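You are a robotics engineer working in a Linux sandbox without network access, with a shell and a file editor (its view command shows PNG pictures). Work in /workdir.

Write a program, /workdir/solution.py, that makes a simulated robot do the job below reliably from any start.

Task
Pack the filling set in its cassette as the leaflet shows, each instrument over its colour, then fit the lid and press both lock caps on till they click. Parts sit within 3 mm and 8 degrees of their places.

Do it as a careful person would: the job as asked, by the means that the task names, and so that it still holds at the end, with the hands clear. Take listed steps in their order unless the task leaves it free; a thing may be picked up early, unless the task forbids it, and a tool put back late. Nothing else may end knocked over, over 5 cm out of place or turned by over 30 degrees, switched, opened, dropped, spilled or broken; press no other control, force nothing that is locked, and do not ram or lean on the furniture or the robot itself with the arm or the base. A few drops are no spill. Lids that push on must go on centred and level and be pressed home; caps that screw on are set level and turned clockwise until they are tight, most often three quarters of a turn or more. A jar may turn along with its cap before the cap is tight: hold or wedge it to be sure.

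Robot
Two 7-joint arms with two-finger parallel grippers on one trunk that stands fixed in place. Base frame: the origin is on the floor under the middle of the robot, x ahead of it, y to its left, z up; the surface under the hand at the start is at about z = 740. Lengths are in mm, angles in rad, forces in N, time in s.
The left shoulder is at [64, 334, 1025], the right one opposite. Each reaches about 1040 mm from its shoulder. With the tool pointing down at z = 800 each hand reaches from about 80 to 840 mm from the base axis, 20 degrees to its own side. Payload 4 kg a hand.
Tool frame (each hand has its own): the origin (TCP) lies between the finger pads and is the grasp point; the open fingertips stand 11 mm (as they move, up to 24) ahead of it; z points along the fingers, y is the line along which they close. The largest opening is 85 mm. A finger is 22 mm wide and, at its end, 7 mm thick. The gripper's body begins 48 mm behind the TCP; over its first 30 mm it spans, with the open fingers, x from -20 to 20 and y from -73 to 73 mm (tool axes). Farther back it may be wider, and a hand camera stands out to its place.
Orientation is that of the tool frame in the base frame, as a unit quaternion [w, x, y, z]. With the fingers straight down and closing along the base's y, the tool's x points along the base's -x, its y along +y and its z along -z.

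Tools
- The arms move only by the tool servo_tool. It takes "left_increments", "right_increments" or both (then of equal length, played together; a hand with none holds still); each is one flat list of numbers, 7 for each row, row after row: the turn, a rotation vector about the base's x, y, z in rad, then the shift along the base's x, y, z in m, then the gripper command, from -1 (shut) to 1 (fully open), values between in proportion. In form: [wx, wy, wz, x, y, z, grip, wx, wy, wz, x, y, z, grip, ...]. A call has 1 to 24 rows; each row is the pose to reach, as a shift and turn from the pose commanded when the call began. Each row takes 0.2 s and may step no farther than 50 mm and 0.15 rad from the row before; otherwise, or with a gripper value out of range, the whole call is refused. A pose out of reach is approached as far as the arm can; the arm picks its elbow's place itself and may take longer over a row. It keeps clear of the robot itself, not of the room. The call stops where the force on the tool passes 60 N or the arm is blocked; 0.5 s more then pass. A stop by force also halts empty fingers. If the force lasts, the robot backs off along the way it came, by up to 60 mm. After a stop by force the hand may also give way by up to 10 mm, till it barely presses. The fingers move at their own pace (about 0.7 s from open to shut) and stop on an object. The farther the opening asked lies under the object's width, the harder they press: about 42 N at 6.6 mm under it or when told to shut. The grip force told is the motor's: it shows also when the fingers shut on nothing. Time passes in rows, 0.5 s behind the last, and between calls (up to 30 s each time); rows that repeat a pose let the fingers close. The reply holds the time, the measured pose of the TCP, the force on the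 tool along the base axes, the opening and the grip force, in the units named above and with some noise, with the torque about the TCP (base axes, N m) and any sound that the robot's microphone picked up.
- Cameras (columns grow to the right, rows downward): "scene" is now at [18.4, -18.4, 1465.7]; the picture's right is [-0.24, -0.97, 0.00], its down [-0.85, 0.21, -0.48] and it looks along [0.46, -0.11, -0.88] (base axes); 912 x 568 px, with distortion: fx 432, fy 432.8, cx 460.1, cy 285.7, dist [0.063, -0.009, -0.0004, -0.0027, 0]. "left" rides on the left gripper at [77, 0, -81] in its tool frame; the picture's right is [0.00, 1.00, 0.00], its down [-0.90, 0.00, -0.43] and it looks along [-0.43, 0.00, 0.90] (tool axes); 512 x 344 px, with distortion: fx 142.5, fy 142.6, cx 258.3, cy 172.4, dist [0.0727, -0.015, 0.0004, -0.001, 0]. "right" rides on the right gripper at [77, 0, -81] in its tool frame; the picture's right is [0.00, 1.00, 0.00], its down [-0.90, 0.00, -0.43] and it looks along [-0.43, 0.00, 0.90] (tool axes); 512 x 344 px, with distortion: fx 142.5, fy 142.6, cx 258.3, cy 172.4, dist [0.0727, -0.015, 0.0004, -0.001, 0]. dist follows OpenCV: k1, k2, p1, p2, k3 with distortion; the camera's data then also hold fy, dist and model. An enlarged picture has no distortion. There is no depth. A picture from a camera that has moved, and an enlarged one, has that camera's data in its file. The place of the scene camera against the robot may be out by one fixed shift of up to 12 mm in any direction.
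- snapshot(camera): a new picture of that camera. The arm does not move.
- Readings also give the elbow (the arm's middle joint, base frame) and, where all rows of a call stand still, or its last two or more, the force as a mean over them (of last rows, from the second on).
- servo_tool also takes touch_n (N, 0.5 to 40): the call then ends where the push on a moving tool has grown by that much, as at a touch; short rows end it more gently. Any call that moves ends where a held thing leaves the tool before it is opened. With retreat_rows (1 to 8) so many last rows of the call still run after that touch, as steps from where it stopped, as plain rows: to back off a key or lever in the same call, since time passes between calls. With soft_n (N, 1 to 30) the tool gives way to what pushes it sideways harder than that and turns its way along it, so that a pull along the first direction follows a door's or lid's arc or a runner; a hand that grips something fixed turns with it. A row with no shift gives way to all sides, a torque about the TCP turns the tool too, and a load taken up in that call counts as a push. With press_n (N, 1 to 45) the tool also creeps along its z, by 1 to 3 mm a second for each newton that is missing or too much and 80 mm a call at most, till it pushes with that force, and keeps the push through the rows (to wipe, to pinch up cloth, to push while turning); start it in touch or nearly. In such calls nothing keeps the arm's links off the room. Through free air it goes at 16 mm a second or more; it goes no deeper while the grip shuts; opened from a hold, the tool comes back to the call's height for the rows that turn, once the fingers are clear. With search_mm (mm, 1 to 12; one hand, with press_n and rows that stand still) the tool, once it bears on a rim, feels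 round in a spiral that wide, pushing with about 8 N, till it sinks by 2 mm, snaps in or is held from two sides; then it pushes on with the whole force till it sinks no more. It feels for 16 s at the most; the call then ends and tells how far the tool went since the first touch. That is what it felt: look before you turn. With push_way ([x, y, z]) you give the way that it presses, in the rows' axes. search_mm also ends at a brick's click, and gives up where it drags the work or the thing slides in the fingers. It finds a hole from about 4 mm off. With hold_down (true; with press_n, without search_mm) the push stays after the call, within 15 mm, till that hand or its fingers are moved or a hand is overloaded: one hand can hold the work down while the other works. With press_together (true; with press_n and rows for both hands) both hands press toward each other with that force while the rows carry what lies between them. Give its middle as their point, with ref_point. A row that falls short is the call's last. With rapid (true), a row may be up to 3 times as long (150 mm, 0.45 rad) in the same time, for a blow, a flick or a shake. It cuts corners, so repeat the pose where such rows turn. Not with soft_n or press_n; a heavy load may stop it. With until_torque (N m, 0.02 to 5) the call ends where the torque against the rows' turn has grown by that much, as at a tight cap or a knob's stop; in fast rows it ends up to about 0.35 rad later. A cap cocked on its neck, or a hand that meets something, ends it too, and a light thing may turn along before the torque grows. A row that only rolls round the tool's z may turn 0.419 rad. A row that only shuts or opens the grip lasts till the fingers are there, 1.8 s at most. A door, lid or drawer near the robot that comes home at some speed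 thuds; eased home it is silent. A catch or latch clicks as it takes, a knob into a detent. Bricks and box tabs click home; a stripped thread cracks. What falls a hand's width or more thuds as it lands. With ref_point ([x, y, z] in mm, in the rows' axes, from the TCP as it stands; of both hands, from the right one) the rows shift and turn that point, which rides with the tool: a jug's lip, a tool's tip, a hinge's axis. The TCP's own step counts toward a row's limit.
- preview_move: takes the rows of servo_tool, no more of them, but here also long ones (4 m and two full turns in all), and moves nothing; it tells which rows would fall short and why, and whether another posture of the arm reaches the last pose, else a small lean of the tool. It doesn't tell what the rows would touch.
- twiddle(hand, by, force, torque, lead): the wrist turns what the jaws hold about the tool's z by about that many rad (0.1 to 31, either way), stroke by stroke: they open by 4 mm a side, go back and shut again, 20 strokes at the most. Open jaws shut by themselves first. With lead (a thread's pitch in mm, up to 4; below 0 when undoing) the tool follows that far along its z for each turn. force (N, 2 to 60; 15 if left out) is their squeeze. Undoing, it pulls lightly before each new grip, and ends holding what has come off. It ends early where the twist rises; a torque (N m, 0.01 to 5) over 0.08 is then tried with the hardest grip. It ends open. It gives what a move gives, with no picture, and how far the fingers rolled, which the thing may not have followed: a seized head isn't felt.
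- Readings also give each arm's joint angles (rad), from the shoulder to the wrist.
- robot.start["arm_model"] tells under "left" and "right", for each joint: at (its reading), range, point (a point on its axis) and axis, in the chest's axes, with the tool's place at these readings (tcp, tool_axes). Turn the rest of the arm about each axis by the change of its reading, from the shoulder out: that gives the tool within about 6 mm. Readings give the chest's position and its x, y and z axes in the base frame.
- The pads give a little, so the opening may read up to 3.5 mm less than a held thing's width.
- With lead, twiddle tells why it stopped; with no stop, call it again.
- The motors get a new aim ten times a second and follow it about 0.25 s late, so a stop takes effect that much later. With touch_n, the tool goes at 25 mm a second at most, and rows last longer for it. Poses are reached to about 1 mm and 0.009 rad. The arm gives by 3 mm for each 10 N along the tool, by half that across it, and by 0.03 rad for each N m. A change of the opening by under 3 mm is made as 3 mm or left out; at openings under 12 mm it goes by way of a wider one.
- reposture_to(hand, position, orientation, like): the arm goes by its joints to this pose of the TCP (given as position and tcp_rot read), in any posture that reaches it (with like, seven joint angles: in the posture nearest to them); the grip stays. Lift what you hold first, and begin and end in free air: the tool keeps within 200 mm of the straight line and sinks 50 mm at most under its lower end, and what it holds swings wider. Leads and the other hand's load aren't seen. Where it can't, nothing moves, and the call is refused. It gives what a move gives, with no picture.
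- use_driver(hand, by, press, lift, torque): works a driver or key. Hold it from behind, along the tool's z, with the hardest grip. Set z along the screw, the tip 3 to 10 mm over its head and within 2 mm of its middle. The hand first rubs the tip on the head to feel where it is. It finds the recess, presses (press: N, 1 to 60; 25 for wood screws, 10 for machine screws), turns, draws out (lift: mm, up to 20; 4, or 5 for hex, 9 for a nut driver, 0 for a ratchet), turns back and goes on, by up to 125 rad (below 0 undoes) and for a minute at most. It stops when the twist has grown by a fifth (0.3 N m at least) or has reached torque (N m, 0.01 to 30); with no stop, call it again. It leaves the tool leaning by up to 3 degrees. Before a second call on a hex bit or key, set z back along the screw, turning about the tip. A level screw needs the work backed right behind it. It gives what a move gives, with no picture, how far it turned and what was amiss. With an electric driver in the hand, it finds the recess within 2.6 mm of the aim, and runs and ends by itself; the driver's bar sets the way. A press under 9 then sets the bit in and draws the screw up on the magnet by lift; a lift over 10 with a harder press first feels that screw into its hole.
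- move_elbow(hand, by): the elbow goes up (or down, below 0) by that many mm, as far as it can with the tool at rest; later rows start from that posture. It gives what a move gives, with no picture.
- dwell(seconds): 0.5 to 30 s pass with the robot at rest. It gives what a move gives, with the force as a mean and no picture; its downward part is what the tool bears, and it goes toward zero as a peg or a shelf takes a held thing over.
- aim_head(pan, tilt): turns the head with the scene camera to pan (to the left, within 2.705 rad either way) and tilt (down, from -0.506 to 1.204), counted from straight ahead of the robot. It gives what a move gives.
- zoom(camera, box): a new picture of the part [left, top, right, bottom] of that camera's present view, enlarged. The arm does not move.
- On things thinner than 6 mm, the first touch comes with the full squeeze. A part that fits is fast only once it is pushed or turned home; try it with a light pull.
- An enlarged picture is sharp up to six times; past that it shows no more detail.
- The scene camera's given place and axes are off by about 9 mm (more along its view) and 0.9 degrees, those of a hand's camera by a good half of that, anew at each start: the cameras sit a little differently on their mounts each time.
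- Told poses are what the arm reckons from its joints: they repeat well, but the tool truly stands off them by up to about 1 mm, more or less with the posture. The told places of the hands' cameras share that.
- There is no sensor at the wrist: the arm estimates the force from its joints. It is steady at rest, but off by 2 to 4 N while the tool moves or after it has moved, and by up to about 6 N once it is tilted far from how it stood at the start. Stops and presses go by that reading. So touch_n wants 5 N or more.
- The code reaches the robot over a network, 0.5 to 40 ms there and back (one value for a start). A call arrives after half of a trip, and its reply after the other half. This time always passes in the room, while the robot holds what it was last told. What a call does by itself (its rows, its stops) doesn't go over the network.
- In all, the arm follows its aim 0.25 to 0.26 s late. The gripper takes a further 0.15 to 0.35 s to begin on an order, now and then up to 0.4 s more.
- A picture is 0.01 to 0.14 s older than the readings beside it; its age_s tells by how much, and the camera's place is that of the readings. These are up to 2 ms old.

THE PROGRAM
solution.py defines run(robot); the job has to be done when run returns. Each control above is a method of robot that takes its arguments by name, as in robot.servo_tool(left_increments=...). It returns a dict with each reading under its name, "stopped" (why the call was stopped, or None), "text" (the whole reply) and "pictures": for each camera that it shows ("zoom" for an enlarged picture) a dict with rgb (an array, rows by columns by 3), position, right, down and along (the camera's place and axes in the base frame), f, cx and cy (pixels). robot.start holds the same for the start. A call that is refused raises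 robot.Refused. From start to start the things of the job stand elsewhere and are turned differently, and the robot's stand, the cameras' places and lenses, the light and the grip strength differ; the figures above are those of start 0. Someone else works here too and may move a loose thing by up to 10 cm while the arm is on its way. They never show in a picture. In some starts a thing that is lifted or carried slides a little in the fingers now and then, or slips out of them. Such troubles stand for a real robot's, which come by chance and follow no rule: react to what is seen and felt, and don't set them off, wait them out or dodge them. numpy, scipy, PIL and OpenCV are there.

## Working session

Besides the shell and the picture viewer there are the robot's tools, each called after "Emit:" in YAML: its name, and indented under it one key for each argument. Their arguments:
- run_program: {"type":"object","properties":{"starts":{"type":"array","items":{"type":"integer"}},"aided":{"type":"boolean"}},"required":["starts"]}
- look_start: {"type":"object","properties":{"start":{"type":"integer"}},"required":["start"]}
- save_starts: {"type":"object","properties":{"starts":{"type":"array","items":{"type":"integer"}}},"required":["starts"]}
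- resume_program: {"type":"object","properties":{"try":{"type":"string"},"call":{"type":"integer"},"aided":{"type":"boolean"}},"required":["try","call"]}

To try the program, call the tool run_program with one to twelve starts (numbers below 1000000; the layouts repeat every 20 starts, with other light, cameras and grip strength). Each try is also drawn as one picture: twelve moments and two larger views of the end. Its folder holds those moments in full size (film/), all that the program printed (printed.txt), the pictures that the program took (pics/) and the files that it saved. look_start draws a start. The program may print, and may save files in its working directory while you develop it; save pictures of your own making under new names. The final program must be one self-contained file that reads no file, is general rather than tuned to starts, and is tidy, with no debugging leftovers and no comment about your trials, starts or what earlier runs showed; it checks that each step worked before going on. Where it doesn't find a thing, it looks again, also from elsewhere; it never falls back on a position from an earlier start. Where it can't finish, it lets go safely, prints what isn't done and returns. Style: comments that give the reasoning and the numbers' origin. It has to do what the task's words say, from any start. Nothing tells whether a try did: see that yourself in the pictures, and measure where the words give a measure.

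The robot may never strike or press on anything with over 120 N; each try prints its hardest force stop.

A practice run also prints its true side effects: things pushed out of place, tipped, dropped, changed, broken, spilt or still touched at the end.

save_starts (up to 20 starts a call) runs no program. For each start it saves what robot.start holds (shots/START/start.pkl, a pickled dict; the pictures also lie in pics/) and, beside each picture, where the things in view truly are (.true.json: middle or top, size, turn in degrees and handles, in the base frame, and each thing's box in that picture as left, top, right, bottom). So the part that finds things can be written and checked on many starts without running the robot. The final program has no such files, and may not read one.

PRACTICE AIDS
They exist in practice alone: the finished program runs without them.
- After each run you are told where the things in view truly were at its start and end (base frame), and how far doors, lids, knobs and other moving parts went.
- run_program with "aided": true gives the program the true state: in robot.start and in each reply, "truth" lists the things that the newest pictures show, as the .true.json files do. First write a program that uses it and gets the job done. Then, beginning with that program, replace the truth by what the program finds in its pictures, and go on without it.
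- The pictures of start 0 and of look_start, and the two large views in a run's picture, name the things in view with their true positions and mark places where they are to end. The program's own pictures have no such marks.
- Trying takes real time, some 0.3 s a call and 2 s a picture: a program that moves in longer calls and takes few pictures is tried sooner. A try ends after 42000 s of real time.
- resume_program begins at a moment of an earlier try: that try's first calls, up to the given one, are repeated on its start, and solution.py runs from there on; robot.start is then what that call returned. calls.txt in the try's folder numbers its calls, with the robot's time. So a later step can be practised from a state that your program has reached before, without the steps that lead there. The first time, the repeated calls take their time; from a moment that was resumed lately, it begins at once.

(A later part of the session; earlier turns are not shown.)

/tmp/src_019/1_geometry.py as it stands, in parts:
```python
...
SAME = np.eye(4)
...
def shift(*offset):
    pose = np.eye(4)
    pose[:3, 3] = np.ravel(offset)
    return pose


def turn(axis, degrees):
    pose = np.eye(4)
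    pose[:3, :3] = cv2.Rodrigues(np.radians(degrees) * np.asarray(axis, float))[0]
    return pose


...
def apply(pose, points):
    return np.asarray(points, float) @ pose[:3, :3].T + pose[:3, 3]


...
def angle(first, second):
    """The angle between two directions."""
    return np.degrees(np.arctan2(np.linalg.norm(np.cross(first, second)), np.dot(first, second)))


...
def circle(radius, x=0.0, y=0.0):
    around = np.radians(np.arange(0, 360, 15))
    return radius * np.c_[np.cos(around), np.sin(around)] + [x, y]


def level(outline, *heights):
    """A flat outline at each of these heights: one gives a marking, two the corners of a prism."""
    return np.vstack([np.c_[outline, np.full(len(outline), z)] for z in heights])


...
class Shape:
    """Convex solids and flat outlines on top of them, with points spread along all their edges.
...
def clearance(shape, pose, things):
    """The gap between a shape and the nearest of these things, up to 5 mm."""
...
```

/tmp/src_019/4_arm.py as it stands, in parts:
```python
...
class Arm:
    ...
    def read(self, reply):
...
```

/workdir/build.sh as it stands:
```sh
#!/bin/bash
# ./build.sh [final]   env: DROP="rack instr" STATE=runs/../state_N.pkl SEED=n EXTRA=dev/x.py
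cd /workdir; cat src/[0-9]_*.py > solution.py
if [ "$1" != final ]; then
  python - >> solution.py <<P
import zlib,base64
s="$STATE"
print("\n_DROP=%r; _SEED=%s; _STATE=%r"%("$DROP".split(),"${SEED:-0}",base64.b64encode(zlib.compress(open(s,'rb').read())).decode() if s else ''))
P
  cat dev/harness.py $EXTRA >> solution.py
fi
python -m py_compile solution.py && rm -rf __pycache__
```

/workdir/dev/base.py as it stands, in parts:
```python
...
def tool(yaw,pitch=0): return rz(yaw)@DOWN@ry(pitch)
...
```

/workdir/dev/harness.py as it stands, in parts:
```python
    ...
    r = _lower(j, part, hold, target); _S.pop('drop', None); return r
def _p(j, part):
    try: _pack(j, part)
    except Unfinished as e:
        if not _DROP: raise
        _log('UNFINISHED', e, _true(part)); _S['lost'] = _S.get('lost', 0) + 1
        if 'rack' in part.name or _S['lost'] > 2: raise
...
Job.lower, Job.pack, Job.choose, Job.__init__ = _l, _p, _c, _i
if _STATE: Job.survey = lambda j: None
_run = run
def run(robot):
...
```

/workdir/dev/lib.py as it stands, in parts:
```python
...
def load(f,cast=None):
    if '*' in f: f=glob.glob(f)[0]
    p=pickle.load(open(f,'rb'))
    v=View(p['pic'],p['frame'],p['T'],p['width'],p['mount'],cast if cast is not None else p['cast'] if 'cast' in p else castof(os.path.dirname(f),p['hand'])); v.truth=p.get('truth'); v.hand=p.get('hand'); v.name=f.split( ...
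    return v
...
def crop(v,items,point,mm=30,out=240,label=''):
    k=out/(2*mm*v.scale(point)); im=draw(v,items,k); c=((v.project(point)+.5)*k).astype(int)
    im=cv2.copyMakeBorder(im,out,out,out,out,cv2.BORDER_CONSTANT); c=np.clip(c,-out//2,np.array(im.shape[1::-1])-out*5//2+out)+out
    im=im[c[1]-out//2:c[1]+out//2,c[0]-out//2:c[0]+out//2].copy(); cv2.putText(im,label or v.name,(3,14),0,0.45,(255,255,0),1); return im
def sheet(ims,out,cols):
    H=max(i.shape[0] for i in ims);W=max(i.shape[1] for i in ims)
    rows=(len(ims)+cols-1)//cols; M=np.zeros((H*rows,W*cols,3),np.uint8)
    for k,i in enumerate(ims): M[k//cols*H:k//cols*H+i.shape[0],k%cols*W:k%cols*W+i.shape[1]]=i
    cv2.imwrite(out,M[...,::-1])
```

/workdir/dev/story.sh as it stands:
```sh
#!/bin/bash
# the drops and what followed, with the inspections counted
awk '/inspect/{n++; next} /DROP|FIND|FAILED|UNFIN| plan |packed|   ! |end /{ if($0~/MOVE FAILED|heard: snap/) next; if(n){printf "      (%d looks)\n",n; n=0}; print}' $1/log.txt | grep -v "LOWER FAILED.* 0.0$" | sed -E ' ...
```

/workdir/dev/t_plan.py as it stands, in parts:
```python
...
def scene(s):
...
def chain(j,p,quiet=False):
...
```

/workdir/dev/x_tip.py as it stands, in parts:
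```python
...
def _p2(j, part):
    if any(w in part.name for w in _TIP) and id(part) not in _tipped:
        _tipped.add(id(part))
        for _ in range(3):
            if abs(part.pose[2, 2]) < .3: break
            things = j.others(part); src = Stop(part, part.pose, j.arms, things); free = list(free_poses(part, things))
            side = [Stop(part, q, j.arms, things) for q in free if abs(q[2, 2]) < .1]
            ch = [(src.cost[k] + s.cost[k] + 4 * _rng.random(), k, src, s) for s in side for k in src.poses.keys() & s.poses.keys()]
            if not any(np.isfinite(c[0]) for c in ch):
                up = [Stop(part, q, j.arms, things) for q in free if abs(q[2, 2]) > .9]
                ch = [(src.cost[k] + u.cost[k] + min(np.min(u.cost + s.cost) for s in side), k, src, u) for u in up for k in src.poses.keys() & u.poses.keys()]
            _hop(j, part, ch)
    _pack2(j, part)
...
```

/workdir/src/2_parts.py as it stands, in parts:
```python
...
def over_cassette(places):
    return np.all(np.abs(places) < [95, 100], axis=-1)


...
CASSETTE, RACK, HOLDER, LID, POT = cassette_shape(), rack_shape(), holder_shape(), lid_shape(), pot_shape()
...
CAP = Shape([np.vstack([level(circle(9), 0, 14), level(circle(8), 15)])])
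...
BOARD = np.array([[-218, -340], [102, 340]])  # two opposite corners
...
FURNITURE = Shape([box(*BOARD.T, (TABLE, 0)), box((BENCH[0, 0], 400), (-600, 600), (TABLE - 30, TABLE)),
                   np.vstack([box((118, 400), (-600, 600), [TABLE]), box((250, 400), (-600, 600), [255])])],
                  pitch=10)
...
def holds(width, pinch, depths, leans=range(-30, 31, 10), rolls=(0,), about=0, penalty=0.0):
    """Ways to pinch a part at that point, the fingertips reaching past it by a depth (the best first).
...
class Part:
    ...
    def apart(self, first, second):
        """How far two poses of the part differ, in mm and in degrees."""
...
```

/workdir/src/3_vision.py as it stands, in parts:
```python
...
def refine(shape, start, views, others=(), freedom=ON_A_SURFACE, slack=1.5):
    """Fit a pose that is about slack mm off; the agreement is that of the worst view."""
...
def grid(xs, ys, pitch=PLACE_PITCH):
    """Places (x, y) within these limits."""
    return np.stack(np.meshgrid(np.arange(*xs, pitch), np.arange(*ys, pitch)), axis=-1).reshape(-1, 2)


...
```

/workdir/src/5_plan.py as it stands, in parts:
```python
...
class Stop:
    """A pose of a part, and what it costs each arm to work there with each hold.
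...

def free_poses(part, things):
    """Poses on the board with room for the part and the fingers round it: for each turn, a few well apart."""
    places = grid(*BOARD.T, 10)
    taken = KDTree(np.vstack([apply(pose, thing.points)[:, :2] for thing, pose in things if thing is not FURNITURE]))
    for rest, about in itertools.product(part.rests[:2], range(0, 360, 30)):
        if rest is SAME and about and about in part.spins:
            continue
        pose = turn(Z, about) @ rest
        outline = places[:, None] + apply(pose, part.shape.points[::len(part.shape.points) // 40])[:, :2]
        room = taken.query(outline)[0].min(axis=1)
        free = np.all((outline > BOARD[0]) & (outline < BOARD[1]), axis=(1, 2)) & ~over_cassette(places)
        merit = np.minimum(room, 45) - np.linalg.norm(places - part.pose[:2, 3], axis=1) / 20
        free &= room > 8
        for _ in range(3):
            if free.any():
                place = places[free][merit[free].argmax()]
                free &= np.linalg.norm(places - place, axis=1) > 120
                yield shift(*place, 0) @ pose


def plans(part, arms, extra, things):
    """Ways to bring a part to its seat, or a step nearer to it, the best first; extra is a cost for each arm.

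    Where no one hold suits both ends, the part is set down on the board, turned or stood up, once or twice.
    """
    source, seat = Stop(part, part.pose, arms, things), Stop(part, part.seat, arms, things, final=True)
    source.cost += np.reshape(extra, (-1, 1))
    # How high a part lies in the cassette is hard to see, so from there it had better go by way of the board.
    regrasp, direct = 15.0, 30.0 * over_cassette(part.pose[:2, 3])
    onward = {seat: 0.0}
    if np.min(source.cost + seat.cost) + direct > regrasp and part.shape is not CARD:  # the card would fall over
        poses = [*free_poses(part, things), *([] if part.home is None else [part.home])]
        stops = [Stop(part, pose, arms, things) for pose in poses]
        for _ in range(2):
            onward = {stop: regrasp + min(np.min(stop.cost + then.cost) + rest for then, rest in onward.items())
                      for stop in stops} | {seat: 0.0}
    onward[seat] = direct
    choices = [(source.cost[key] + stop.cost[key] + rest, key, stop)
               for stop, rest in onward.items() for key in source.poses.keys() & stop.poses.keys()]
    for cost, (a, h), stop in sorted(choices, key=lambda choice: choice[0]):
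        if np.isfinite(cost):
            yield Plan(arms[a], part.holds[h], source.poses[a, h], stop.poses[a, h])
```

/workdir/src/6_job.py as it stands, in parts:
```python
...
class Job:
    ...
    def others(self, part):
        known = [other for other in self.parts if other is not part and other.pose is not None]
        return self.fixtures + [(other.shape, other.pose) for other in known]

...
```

```bash
cd /workdir && kill -- -$(cat /tmp/bash_jobs.1000/8fc37f866baf/pid); cat > /tmp/b.py <<'P'
__name__='x'
exec(open('/workdir/dev/t_plan.py').read())
j=scene(1); p=j.caps[0]
for q in j.contents+[j.lid]: q.pose=q.seat
things=j.others(p)
for name,pose in (('home',p.pose),('up',shift(-150,150,0)),('side0',shift(-150,150,0)@p.rests[1]),('side90',shift(-150,150,0)@turn(Z,90)@p.rests[1]),('side180',shift(-150,150,0)@turn(Z,180)@p.rests[1])):
    t=time.time(); S=Stop(p,pose,j.arms,things)
    print(name,[(h,round(angle(p.holds[h].tool[:3,2],-Z)),round(S.cost[a,h])) for a,h in S.poses if a==0],f'{time.time()-t:.1f}s',flush=True)
P
OMP_NUM_THREADS=1 timeout 200 python /tmp/b.py
```

```text
home [(3, 15, 2), (5, 30, 7), (29, 15, 3), (31, 30, 4), (33, 45, 9)] 0.1s
up [(0, 0, 1), (1, 0, 1), (3, 15, 2), (5, 30, 7), (26, 0, 2), (27, 0, 2), (29, 15, 3), (31, 30, 4), (2, 15, 3), (28, 15, 4), (33, 45, 9)] 0.5s
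side0 [(8, 60, 7), (10, 75, 2), (12, 90, 1), (13, 90, 3), (34, 60, 4), (36, 75, 3), (38, 90, 2), (39, 90, 4)] 0.2s
side90 [(12, 90, 2), (13, 90, 1), (15, 105, 2), (17, 120, 8), (38, 90, 3), (39, 90, 2), (41, 105, 3), (43, 120, 5), (45, 135, 10)] 0.2s
side180 [(12, 90, 3), (13, 90, 1), (15, 105, 2), (17, 120, 7), (38, 90, 4), (39, 90, 2), (41, 105, 3), (43, 120, 4)] 0.3s
```

```bash
cd /workdir && cat > /tmp/b.py <<'P'
__name__='x'
exec(open('/workdir/dev/t_plan.py').read())
j=scene(1); p=j.caps[0]
for q in j.contents+[j.lid]: q.pose=q.seat
things=j.others(p)
for q in free_poses(p,things):
    S=Stop(p,q,j.arms,things); k=[(a,h,round(S.cost[a,h])) for a,h in S.poses if h in(32,33)]
    if k: print(q[:3,3].round(),q[:3,2].round(1),k,flush=True)
print()
for xy in ((-150,150),(-50,200),(-130,0),(-20,-170),(0,150),(-150,-150)):
    S=Stop(p,shift(*xy,0),j.arms,things); print(xy,[(a,h,round(S.cost[a,h])) for a,h in S.poses if h in(32,33)])
P
OMP_NUM_THREADS=1 timeout 300 python /tmp/b.py
```

```text
[-188.  300.    0.] [0. 0. 1.] [(np.int64(0), 33, 9)]
[-108.  210.    0.] [0. 0. 1.] [(np.int64(0), 33, 9)]
[-68. 330.   0.] [0. 0. 1.] [(np.int64(0), 33, 9)]
[-196.  300.    9.] [1. 0. 0.] [(np.int64(0), 32, 9)]
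[-116.  210.    9.] [1. 0. 0.] [(np.int64(0), 32, 9)]
[-76. 330.   9.] [1. 0. 0.] [(np.int64(0), 32, 9)]
[-114.  206.    9.] [0.9 0.5 0. ] [(np.int64(0), 32, 9)]
[-64. 316.   9.] [0.9 0.5 0. ] [(np.int64(0), 32, 9)]
[-104.  216.    9.] [-0.5 -0.9  0. ] [(np.int64(0), 32, 10)]
[-54. 326.   9.] [-0.5 -0.9  0. ] [(np.int64(0), 32, 9)]
[-188.  308.    9.] [-0. -1.  0.] [(np.int64(0), 32, 10)]
[-68. 338.   9.] [-0. -1.  0.] [(np.int64(0), 32, 9)]
[-192.  306.    9.] [ 0.5 -0.9  0. ] [(np.int64(0), 32, 9)]
[-62. 326.   9.] [ 0.5 -0.9  0. ] [(np.int64(0), 32, 9)]
[-194.  304.    9.] [ 0.9 -0.5  0. ] [(np.int64(0), 32, 9)]
[-64. 324.   9.] [ 0.9 -0.5  0. ] [(np.int64(0), 32, 9)]

(-150, 150) [(np.int64(1), 32, 11), (np.int64(0), 33, 9), (np.int64(1), 33, 9)]
(-50, 200) [(np.int64(0), 33, 9), (np.int64(1), 32, 12)]
(-130, 0) []
(-20, -170) [(np.int64(1), 33, 9)]
(0, 150) [(np.int64(0), 33, 9)]
(-150, -150) [(np.int64(0), 32, 10), (np.int64(0), 33, 9), (np.int64(1), 33, 10)]
```

```bash
cd /workdir && python - <<'P'
f='src/5_plan.py'; s=open(f).read()
old=s[s.index("def free_poses("):s.index("def plans(")]
new='''def free_poses(part, things):
    """Poses on the board with room for the part and the fingers round it: for each turn, a few well apart."""
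    places, things = grid(*BOARD.T, 10), [(thing, pose) for thing, pose in things if thing is not FURNITURE]
    taken = KDTree(np.vstack([apply(pose, thing.points)[:, :2] for thing, pose in things]))
    for rest, about in itertools.product(part.rests[:2], range(0, 360, 30)):
        alike = len(part.spins) if rest is SAME else 1  # the turns that this one stands for
        if about >= 360 / alike:
            continue
        pose = turn(Z, about) @ rest
        outline = places[:, None] + apply(pose, part.shape.points[::len(part.shape.points) // 40])[:, :2]
        room = taken.query(outline)[0].min(axis=1)
        free = np.all((outline > BOARD[0]) & (outline < BOARD[1]), axis=(1, 2)) & ~over_cassette(places) & (room > 8)
        merit = np.minimum(room, 45) - np.linalg.norm(places - part.pose[:2, 3], axis=1) / 20
        chosen = []
        for place in places[free][np.argsort(-merit[free])]:
            if (len(chosen) < 2 + alike and all(np.linalg.norm(place - other) > 120 for other in chosen)
                    and clearance(part.shape, shift(*place, 0) @ pose, things) > 4):
                chosen.append(place)
                yield shift(*place, 0) @ pose


'''
s=s.replace(old,new)
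s=s.replace("30.0 * over_cassette(part.pose[:2, 3])","30.0 * (over_cassette(part.pose[:2, 3]) and part.shape is not LID)")
open(f,'w').write(s)
P
cat > /tmp/b.py <<'P'
__name__='x'
exec(open('/workdir/dev/t_plan.py').read())
s=int(sys.argv[1]); j=scene(s); p=j.caps[0]
for q in j.contents+[j.lid]: q.pose=q.seat
for xy,about in (((-186,299),0),((-150,150),100),((-130,0),200),((-20,-170),300),((-50,200),170),((-240,-50),40)):
    t=time.time(); p.pose=shift(*xy,0 if xy[0]>-220 else -10)@turn(Z,about)@p.rests[1]; c=chain(j,p); print(s,xy,c,f'{time.time()-t:.0f}s',flush=True)
P
for s in 1 19; do OMP_NUM_THREADS=1 timeout 550 python /tmp/b.py $s & done; wait
```

```text
19 (-186, 299) ['lock:l l45/45 g0.9/0.8 p1 w18->(-208.0,-140.0,0.0|60 t0)', 'lock:r'] 13s
1 (-186, 299) ['lock:l l45/45 g0.9/0.8 p1 w18->(92.0,-150.0,0.0|180 t0)', 'lock:r'] 14s
19 (-150, 150) ['lock:l l45/45 g0.9/0.8 p1 w18->(-148.0,-140.0,0.0|60 t0)', 'lock:r'] 15s
1 (-150, 150) ['lock:l w18->(-41.8,183.5,9.0|-120 t90)', 'lock:l l45/45 g0.9/0.8 p1 w18->(92.0,-150.0,0.0|180 t0)', 'lock:r'] 34s
19 (-130, 0) ['lock:l l45/45 g0.9/0.8 p1 w18->(-138.0,-140.0,0.0|60 t0)', 'lock:r'] 22s
19 (-20, -170) ['lock:r l45/45 g-0.2/0.8 p1 w18->(-48.0,-330.0,0.0|90 t0)', 'lock:r'] 21s
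1 (-130, 0) ['lock:l w18->(-151.8,123.5,9.0|-120 t90)', 'lock:l l45/45 g0.9/0.8 p1 w18->(92.0,-150.0,0.0|180 t0)', 'lock:r'] 39s
19 (-50, 200) ['lock:l w18->(-38.0,207.5,9.0|90 t90)', 'lock:r l45/45 g0.9/0.8 p1 w18->(-48.0,-330.0,0.0|90 t0)', 'lock:r'] 27s
1 (-20, -170) ['lock:r w18->(-144.5,-143.8,9.0|-150 t90)', 'lock:l l45/45 g0.9/0.8 p1 w18->(52.0,160.0,0.0|90 t0)', 'lock:r'] 47s
19 (-240, -50) ['lock:r g0.2/4.1 w18->(-201.8,-156.5,9.0|-120 t90)', 'lock:l l45/45 g0.9/0.8 p1 w18->(-208.0,10.0,0.0|60 t0)', 'lock:r'] 38s
1 (-50, 200) ['lock:l w18->(-41.8,193.5,9.0|-120 t90)', 'lock:l l45/45 g0.9/0.8 p1 w18->(92.0,-150.0,0.0|180 t0)', 'lock:r'] 35s
1 (-240, -50) ['lock:r l15/15 g-0.3/2.4 w18->(-204.5,-153.8,9.0|-150 t90)', 'lock:l l45/45 g0.9/0.8 p1 w18->(72.0,160.0,0.0|90 t0)', 'lock:r'] 36s
```

```bash
cd /workdir && sed -i "s/if any(w in part.name for w in _TIP) and id(part) not in _tipped:/if any(w in part.name for w in _TIP) and id(part) not in _tipped and not part.packed:/" dev/x_tip.py && python - <<'P'
f='/workdir/dev/harness.py'; s=open(f).read()
s=s.replace("def _p(j, part):\n","def _p(j, part):\n    if _STATE and part.packed: return\n")
s=s.replace("if _STATE: Job.survey = lambda j: None","if _STATE:\n    Job.survey = lambda j: None; _check = Job.check_contents; Job.check_contents = lambda j: j.lid.packed or _check(j)")
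open(f,'w').write(s)
P
STATE=runs/019_start121/state_422.pkl SEED=4 EXTRA="dev/x_tip.py" ./build.sh
```

```text
(no output)
```

Emit:
resume_program:
  try: "019_start121"
  call: 422
  aided: true

```text
start 121: the program ran to its end; ended at 934 s after 282 calls; force stops 0; side effects: none; picture: runs/025_start121/film.png
truly, at the start (base frame, mm): small bur holder middle [320.0, 125.0, 762.0], turned 171.0 degrees; small steel pot middle [243.0, 4.0, 756.0], turned 150.0 degrees; indicator card middle [291.0, -100.0, 762.0], turned -90.0 degrees; notched rack middle [338.0, 20.0, 759.0], turned 0.0 degrees; notched rack middle [288.0, 20.0, 759.0], turned 0.0 degrees; red handled mirror middle [361.0, -291.0, 763.0], turned -90.0 degrees; orange handled probe middle [451.0, -290.0, 763.0], turned -90.0 degrees; yellow handled probe middle [540.0, -289.0, 763.0], turned -90.0 degrees; green handled excavator middle [316.0, -277.0, 763.0], turned -90.0 degrees; blue handled plugger middle [496.0, -277.0, 763.0], turned -90.0 degrees; purple handled burnisher middle [406.0, -277.0, 763.0], turned -90.0 degrees; slotted steel lid middle [470.0, 264.0, 760.0], turned -92.0 degrees; lock cap middle [287.0, 264.0, 757.0], turned -105.0 degrees; lock cap middle [281.0, 174.0, 757.0], turned 37.0 degrees; filling set cassette middle [474.0, -35.0, 771.0], turned -90.0 degrees; work board middle [416.0, -35.0, 751.0], turned -90.0 degrees
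truly, at the end (base frame, mm): small bur holder middle [551.0, 21.0, 765.0], turned -90.0 degrees; small steel pot middle [552.0, -99.0, 765.0], turned -32.0 degrees; indicator card middle [551.0, -40.0, 765.0], turned -90.0 degrees; notched rack middle [459.0, -76.0, 762.0], turned -90.0 degrees; notched rack middle [459.0, 7.0, 762.0], turned -90.0 degrees; red handled mirror middle [400.0, -48.0, 766.0], turned -90.0 degrees; orange handled probe middle [423.0, -48.0, 766.0], turned -90.0 degrees; yellow handled probe middle [446.0, -47.0, 766.0], turned -90.0 degrees; green handled excavator middle [471.0, -34.0, 766.0], turned -90.0 degrees; blue handled plugger middle [495.0, -34.0, 766.0], turned -90.0 degrees; purple handled burnisher middle [519.0, -35.0, 766.0], turned -90.0 degrees; slotted steel lid middle [474.0, -34.0, 790.0], turned -90.0 degrees; lock cap middle [474.0, -145.0, 791.0], turned 47.0 degrees; lock cap middle [474.0, 77.0, 791.0], turned -138.0 degrees; orange t-shirt middle [730.0, 372.0, 779.0], its own corners (two of the hem, then the upper outer ends) [[649.0, 375.0, 746.0], [725.0, 395.0, 745.0], [749.0, 274.0, 745.0], [668.0, 444.0, 747.0]], the middle of its top edge [823.0, 322.0, 746.0], 17% lying open; linen tub middle [721.0, 362.0, 782.0], turned -89.0 degrees
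The set is packed and locked.
```

```bash
cd /workdir && W=150 dev/story.sh runs/025_start121 | grep -v preview_move; cat > /tmp/b.py <<'P'
exec(open('/workdir/dev/lib.py').read())
import json
last=None; ims=[]
for f in sorted(glob.glob('runs/025_start121/[0-9]*.pkl')):
    p=pickle.load(open(f,'rb')); c=[tuple(t['centre']) for t in p['truth'] if 'tub' in t['name']]
    if c and c[0]!=last: print(f[-30:],c[0]); last=c[0]
names=set()
for s in range(20):
    L={}
    for c in ['scene','left','right']:
        for t in json.load(open(f'shots/{s}/pics/000_{c}.true.json'))['things']: L[t['name']]=t
    C=np.array(L['filling set cassette']['centre'])*[1,1,0]+[0,0,750]
    print(s,[(k[:9],(np.array(t['centre'])-C).astype(int).tolist(),t.get('size')) for k,t in L.items() if not any(w in k for w in 'cassette handled rack lid cap pot card holder board shirt'.split())],end=' ')
for f in sorted(glob.glob('runs/025_start121/*_inspect.pkl'))[:8]:
    v=load(f); T=[t for t in v.truth if 'cap' in t['name'] and t['tilt']>45]
    if T: c=np.array(T[0]['centre'])-v.p['C']; ims.append(crop(v,[],c,25,240))
for f in sorted(glob.glob('runs/025_start121/*_sight*.pkl')):
    v=load(f); T=[t for t in v.truth if 'cap' in t['name'] and t['tilt']>45]
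    if T: c=np.array(T[0]['centre'])-v.p['C']; ims.append(crop(v,[],c,25,240))
sheet(ims[:12],'/tmp/a.png',4)
P
OMP_NUM_THREADS=1 python /tmp/b.py
```

```text
 423    0.0] plan TIP lock cap left (-186,299,0|0 t0) (92,330,0|-90 t0) 18
 434  543.2]    ! servo_tool stopped in row 5 (left hand): the force on the tool changed by as much as was asked; the commanded pose now lies on the 
     (1 looks)
 446  557.5] FIND lock cap (92,330,0|-0 t0) [([92, 331, 7], 170, 0), ([-193, 209, 7], 37, 0)]
 447  557.5] plan TIP lock cap left (92,330,0|-120 t0) (85,326,9|60 t90) 18
     (1 looks)
 484  614.8] FIND lock cap (87,326,9|-118 t90) [([83, 320, 9], -29, 90), ([-193, 209, 7], 37, 0)]
 485  614.8] plan lock cap left (87,326,9|61 t90) (92,-150,0|180 t0) w 18 lean 45 45
 519  678.7] plan lock cap right (93,-150,0|-90 t0) (0,-111,35|-150 t0) w 18 lean 0 0
 542  704.0] packed lock cap (-0,-112,35|0 t0)
 564  735.5] plan TIP lock cap left (-193,209,0|-30 t0) (92,330,0|-90 t0) 18
 573  749.6]    ! servo_tool stopped in row 5 (left hand): the force on the tool changed by as much as was asked; the commanded pose now lies on the 
     (1 looks)
 586  765.1] FIND lock cap (92,330,0|0 t0) [([92, 331, 7], -22, 0)]
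 587  765.1] plan TIP lock cap left (92,330,0|-120 t0) (-28,327,9|90 t90) 18
     (1 looks)
 623  821.5] FIND lock cap (-27,327,9|-90 t90) [([-28, 321, 9], 180, 90)]
 624  821.5] plan lock cap left (-27,327,9|89 t90) (92,-150,0|180 t0) w 18 lean 45 45
 656  881.3] plan lock cap right (93,-150,0|-90 t0) (0,111,35|-150 t0) w 18 lean 0 0
 679  907.0] packed lock cap (0,110,35|-0 t0)
 704  933.5] end 882s
s/025_start121/003_inspect.pkl (718.0, 361.0, 782.0)
s/025_start121/018_inspect.pkl (721.0, 362.0, 782.0)
0 [] 1 [('leaflet', [228, -4, 123], [420.0, 193.0, 265.0])] 2 [('leaflet', [221, -24, 123], [420.0, 193.0, 265.0])] 3 [] 4 [] 5 [] 6 [] 7 [] 8 [] 9 [('leaflet', [229, -46, 123], [420.0, 193.0, 265.0])] 10 [] 11 [('leaflet', [218, -8, 123], [420.0, 193.0, 265.0])] 12 [('leaflet', [223, 2, 123], [420.0, 193.0, 265.0])] 13 [] 14 [] 15 [('leaflet', [226, 7, 123], [420.0, 193.0, 265.0])] 16 [('leaflet', [226, -51, 123], [420.0, 193.0, 265.0])] 17 [] 18 [] 19 [] 
```

View /tmp/a.png

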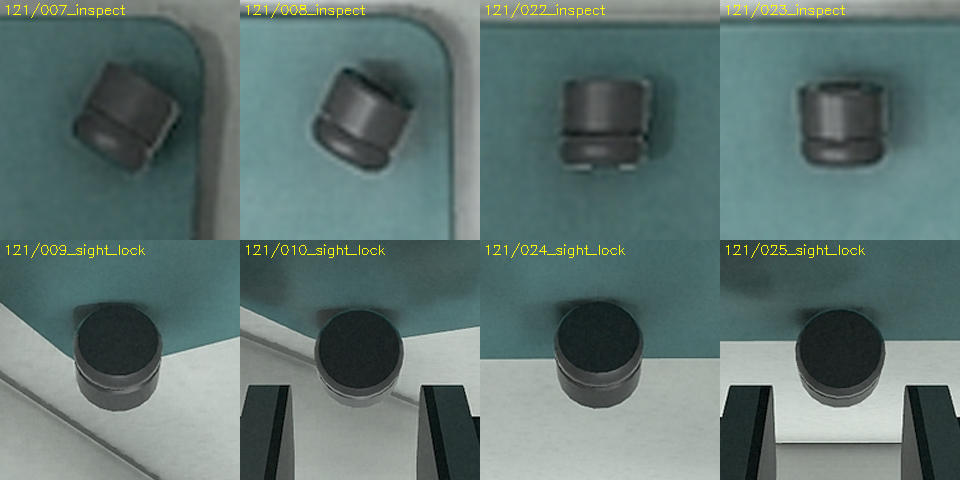

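```bash
cd /workdir && cat > /tmp/b.py <<'P'
exec(open('/workdir/dev/lib.py').read())
d='runs/025_start121'
for f in sorted(glob.glob(d+'/[0-9]*.pkl')):
    T=[t for t in pickle.load(open(f,'rb'))['truth'] if 'tub' in t['name']]
    if T: print({k:v for k,v in T[0].items() if k in('centre','size','yaw')}); break
def cap(g,top=8):
    return Shape([level(circle(9),0,g),np.vstack([level(circle(top),g+.2,15),level(circle(9),g+1.2,14)])])
def cap2(g):
    head=np.vstack([level(circle(9-r+r*np.sin(t)),(g+15)/2-(15-g)/2*np.cos(t)) for r in [1.8] for t in np.linspace(0,np.pi,9)])
    return Shape([level(circle(9),0,g),head])
M={'old':CAP,'g10':cap(10),'g9':cap(9),'g11':cap(11),'r10':cap2(10),'r9':cap2(9),'r11':cap2(11)}
ims=[]
for n,P in ((7,shift(87.3,326.5,9)@turn(Z,-119)@turn(Y,90)),(22,shift(-27.6,327.5,9)@turn(Z,-90)@turn(Y,90))):
    V=[load(f'{d}/{k:03d}_*.pkl') for k in (n,n+1)]
    for k,S in M.items():
        a=refine(S,P,V,slack=2); b=refine(S,P@shift(0,0,15)@turn(X,180),V,slack=2); print(n,k,f'{a.agreement:.2f} {b.agreement:.2f}',end=' | ')
        if k=='r10': ims+=[crop(v,[(S,a.pose)],apply(a.pose,[0,0,7]),18,240) for v in V]
    print()
for n,P in ((1,shift(-186.9,299.3,0)),(2,shift(-186.9,299.3,0)),(3,shift(92,330,0)),(4,shift(92,330,0)),(12,shift(93,-150,0)),(13,shift(93,-150,0)),(15,shift(0,-111,35)),(10,shift(87.3,326.5,9)@turn(Z,-119)@turn(Y,90))):
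    v=load(f'{d}/{n:03d}_*.pkl')
    for k,S in M.items():
        a=refine(S,P,[v],slack=2); print(n,k,f'{a.agreement:.2f}',end=' | ')
        if k=='r10': ims+=[crop(v,[(S,a.pose)],apply(a.pose,[0,0,7]),18,240)]
    print()
sheet(ims,'/tmp/a.png',4)
P
OMP_NUM_THREADS=1 python /tmp/b.py
```

```text
{'centre': [718.0, 361.0, 782.0], 'size': [300.0, 230.0, 85.0], 'yaw': -89.0}
7 old 0.66 0.65 | 7 g10 0.51 0.43 | 7 g9 0.49 0.42 | 7 g11 0.49 0.42 | 7 r10 0.57 0.48 | 7 r9 0.56 0.49 | 7 r11 0.58 0.50 | 
22 old 0.67 0.63 | 22 g10 0.57 0.40 | 22 g9 0.56 0.42 | 22 g11 0.56 0.40 | 22 r10 0.61 0.49 | 22 r9 0.62 0.49 | 22 r11 0.62 0.54 | 
1 old 0.82 | 1 g10 0.80 | 1 g9 0.82 | 1 g11 0.80 | 1 r10 0.83 | 1 r9 0.84 | 1 r11 0.79 | 
2 old 0.78 | 2 g10 0.78 | 2 g9 0.79 | 2 g11 0.73 | 2 r10 0.81 | 2 r9 0.84 | 2 r11 0.80 | 
3 old 0.72 | 3 g10 0.75 | 3 g9 0.75 | 3 g11 0.75 | 3 r10 0.75 | 3 r9 0.75 | 3 r11 0.78 | 
4 old 0.72 | 4 g10 0.71 | 4 g9 0.72 | 4 g11 0.70 | 4 r10 0.72 | 4 r9 0.71 | 4 r11 0.75 | 
12 old 0.78 | 12 g10 0.75 | 12 g9 0.76 | 12 g11 0.78 | 12 r10 0.80 | 12 r9 0.81 | 12 r11 0.81 | 
13 old 0.72 | 13 g10 0.74 | 13 g9 0.73 | 13 g11 0.74 | 13 r10 0.77 | 13 r9 0.77 | 13 r11 0.82 | 
15 old 0.79 | 15 g10 0.77 | 15 g9 0.74 | 15 g11 0.80 | 15 r10 0.85 | 15 r9 0.82 | 15 r11 0.85 | 
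10 old 0.79 | 10 g10 0.79 | 10 g9 0.80 | 10 g11 0.81 | 10 r10 0.81 | 10 r9 0.81 | 10 r11 0.81 | 
```

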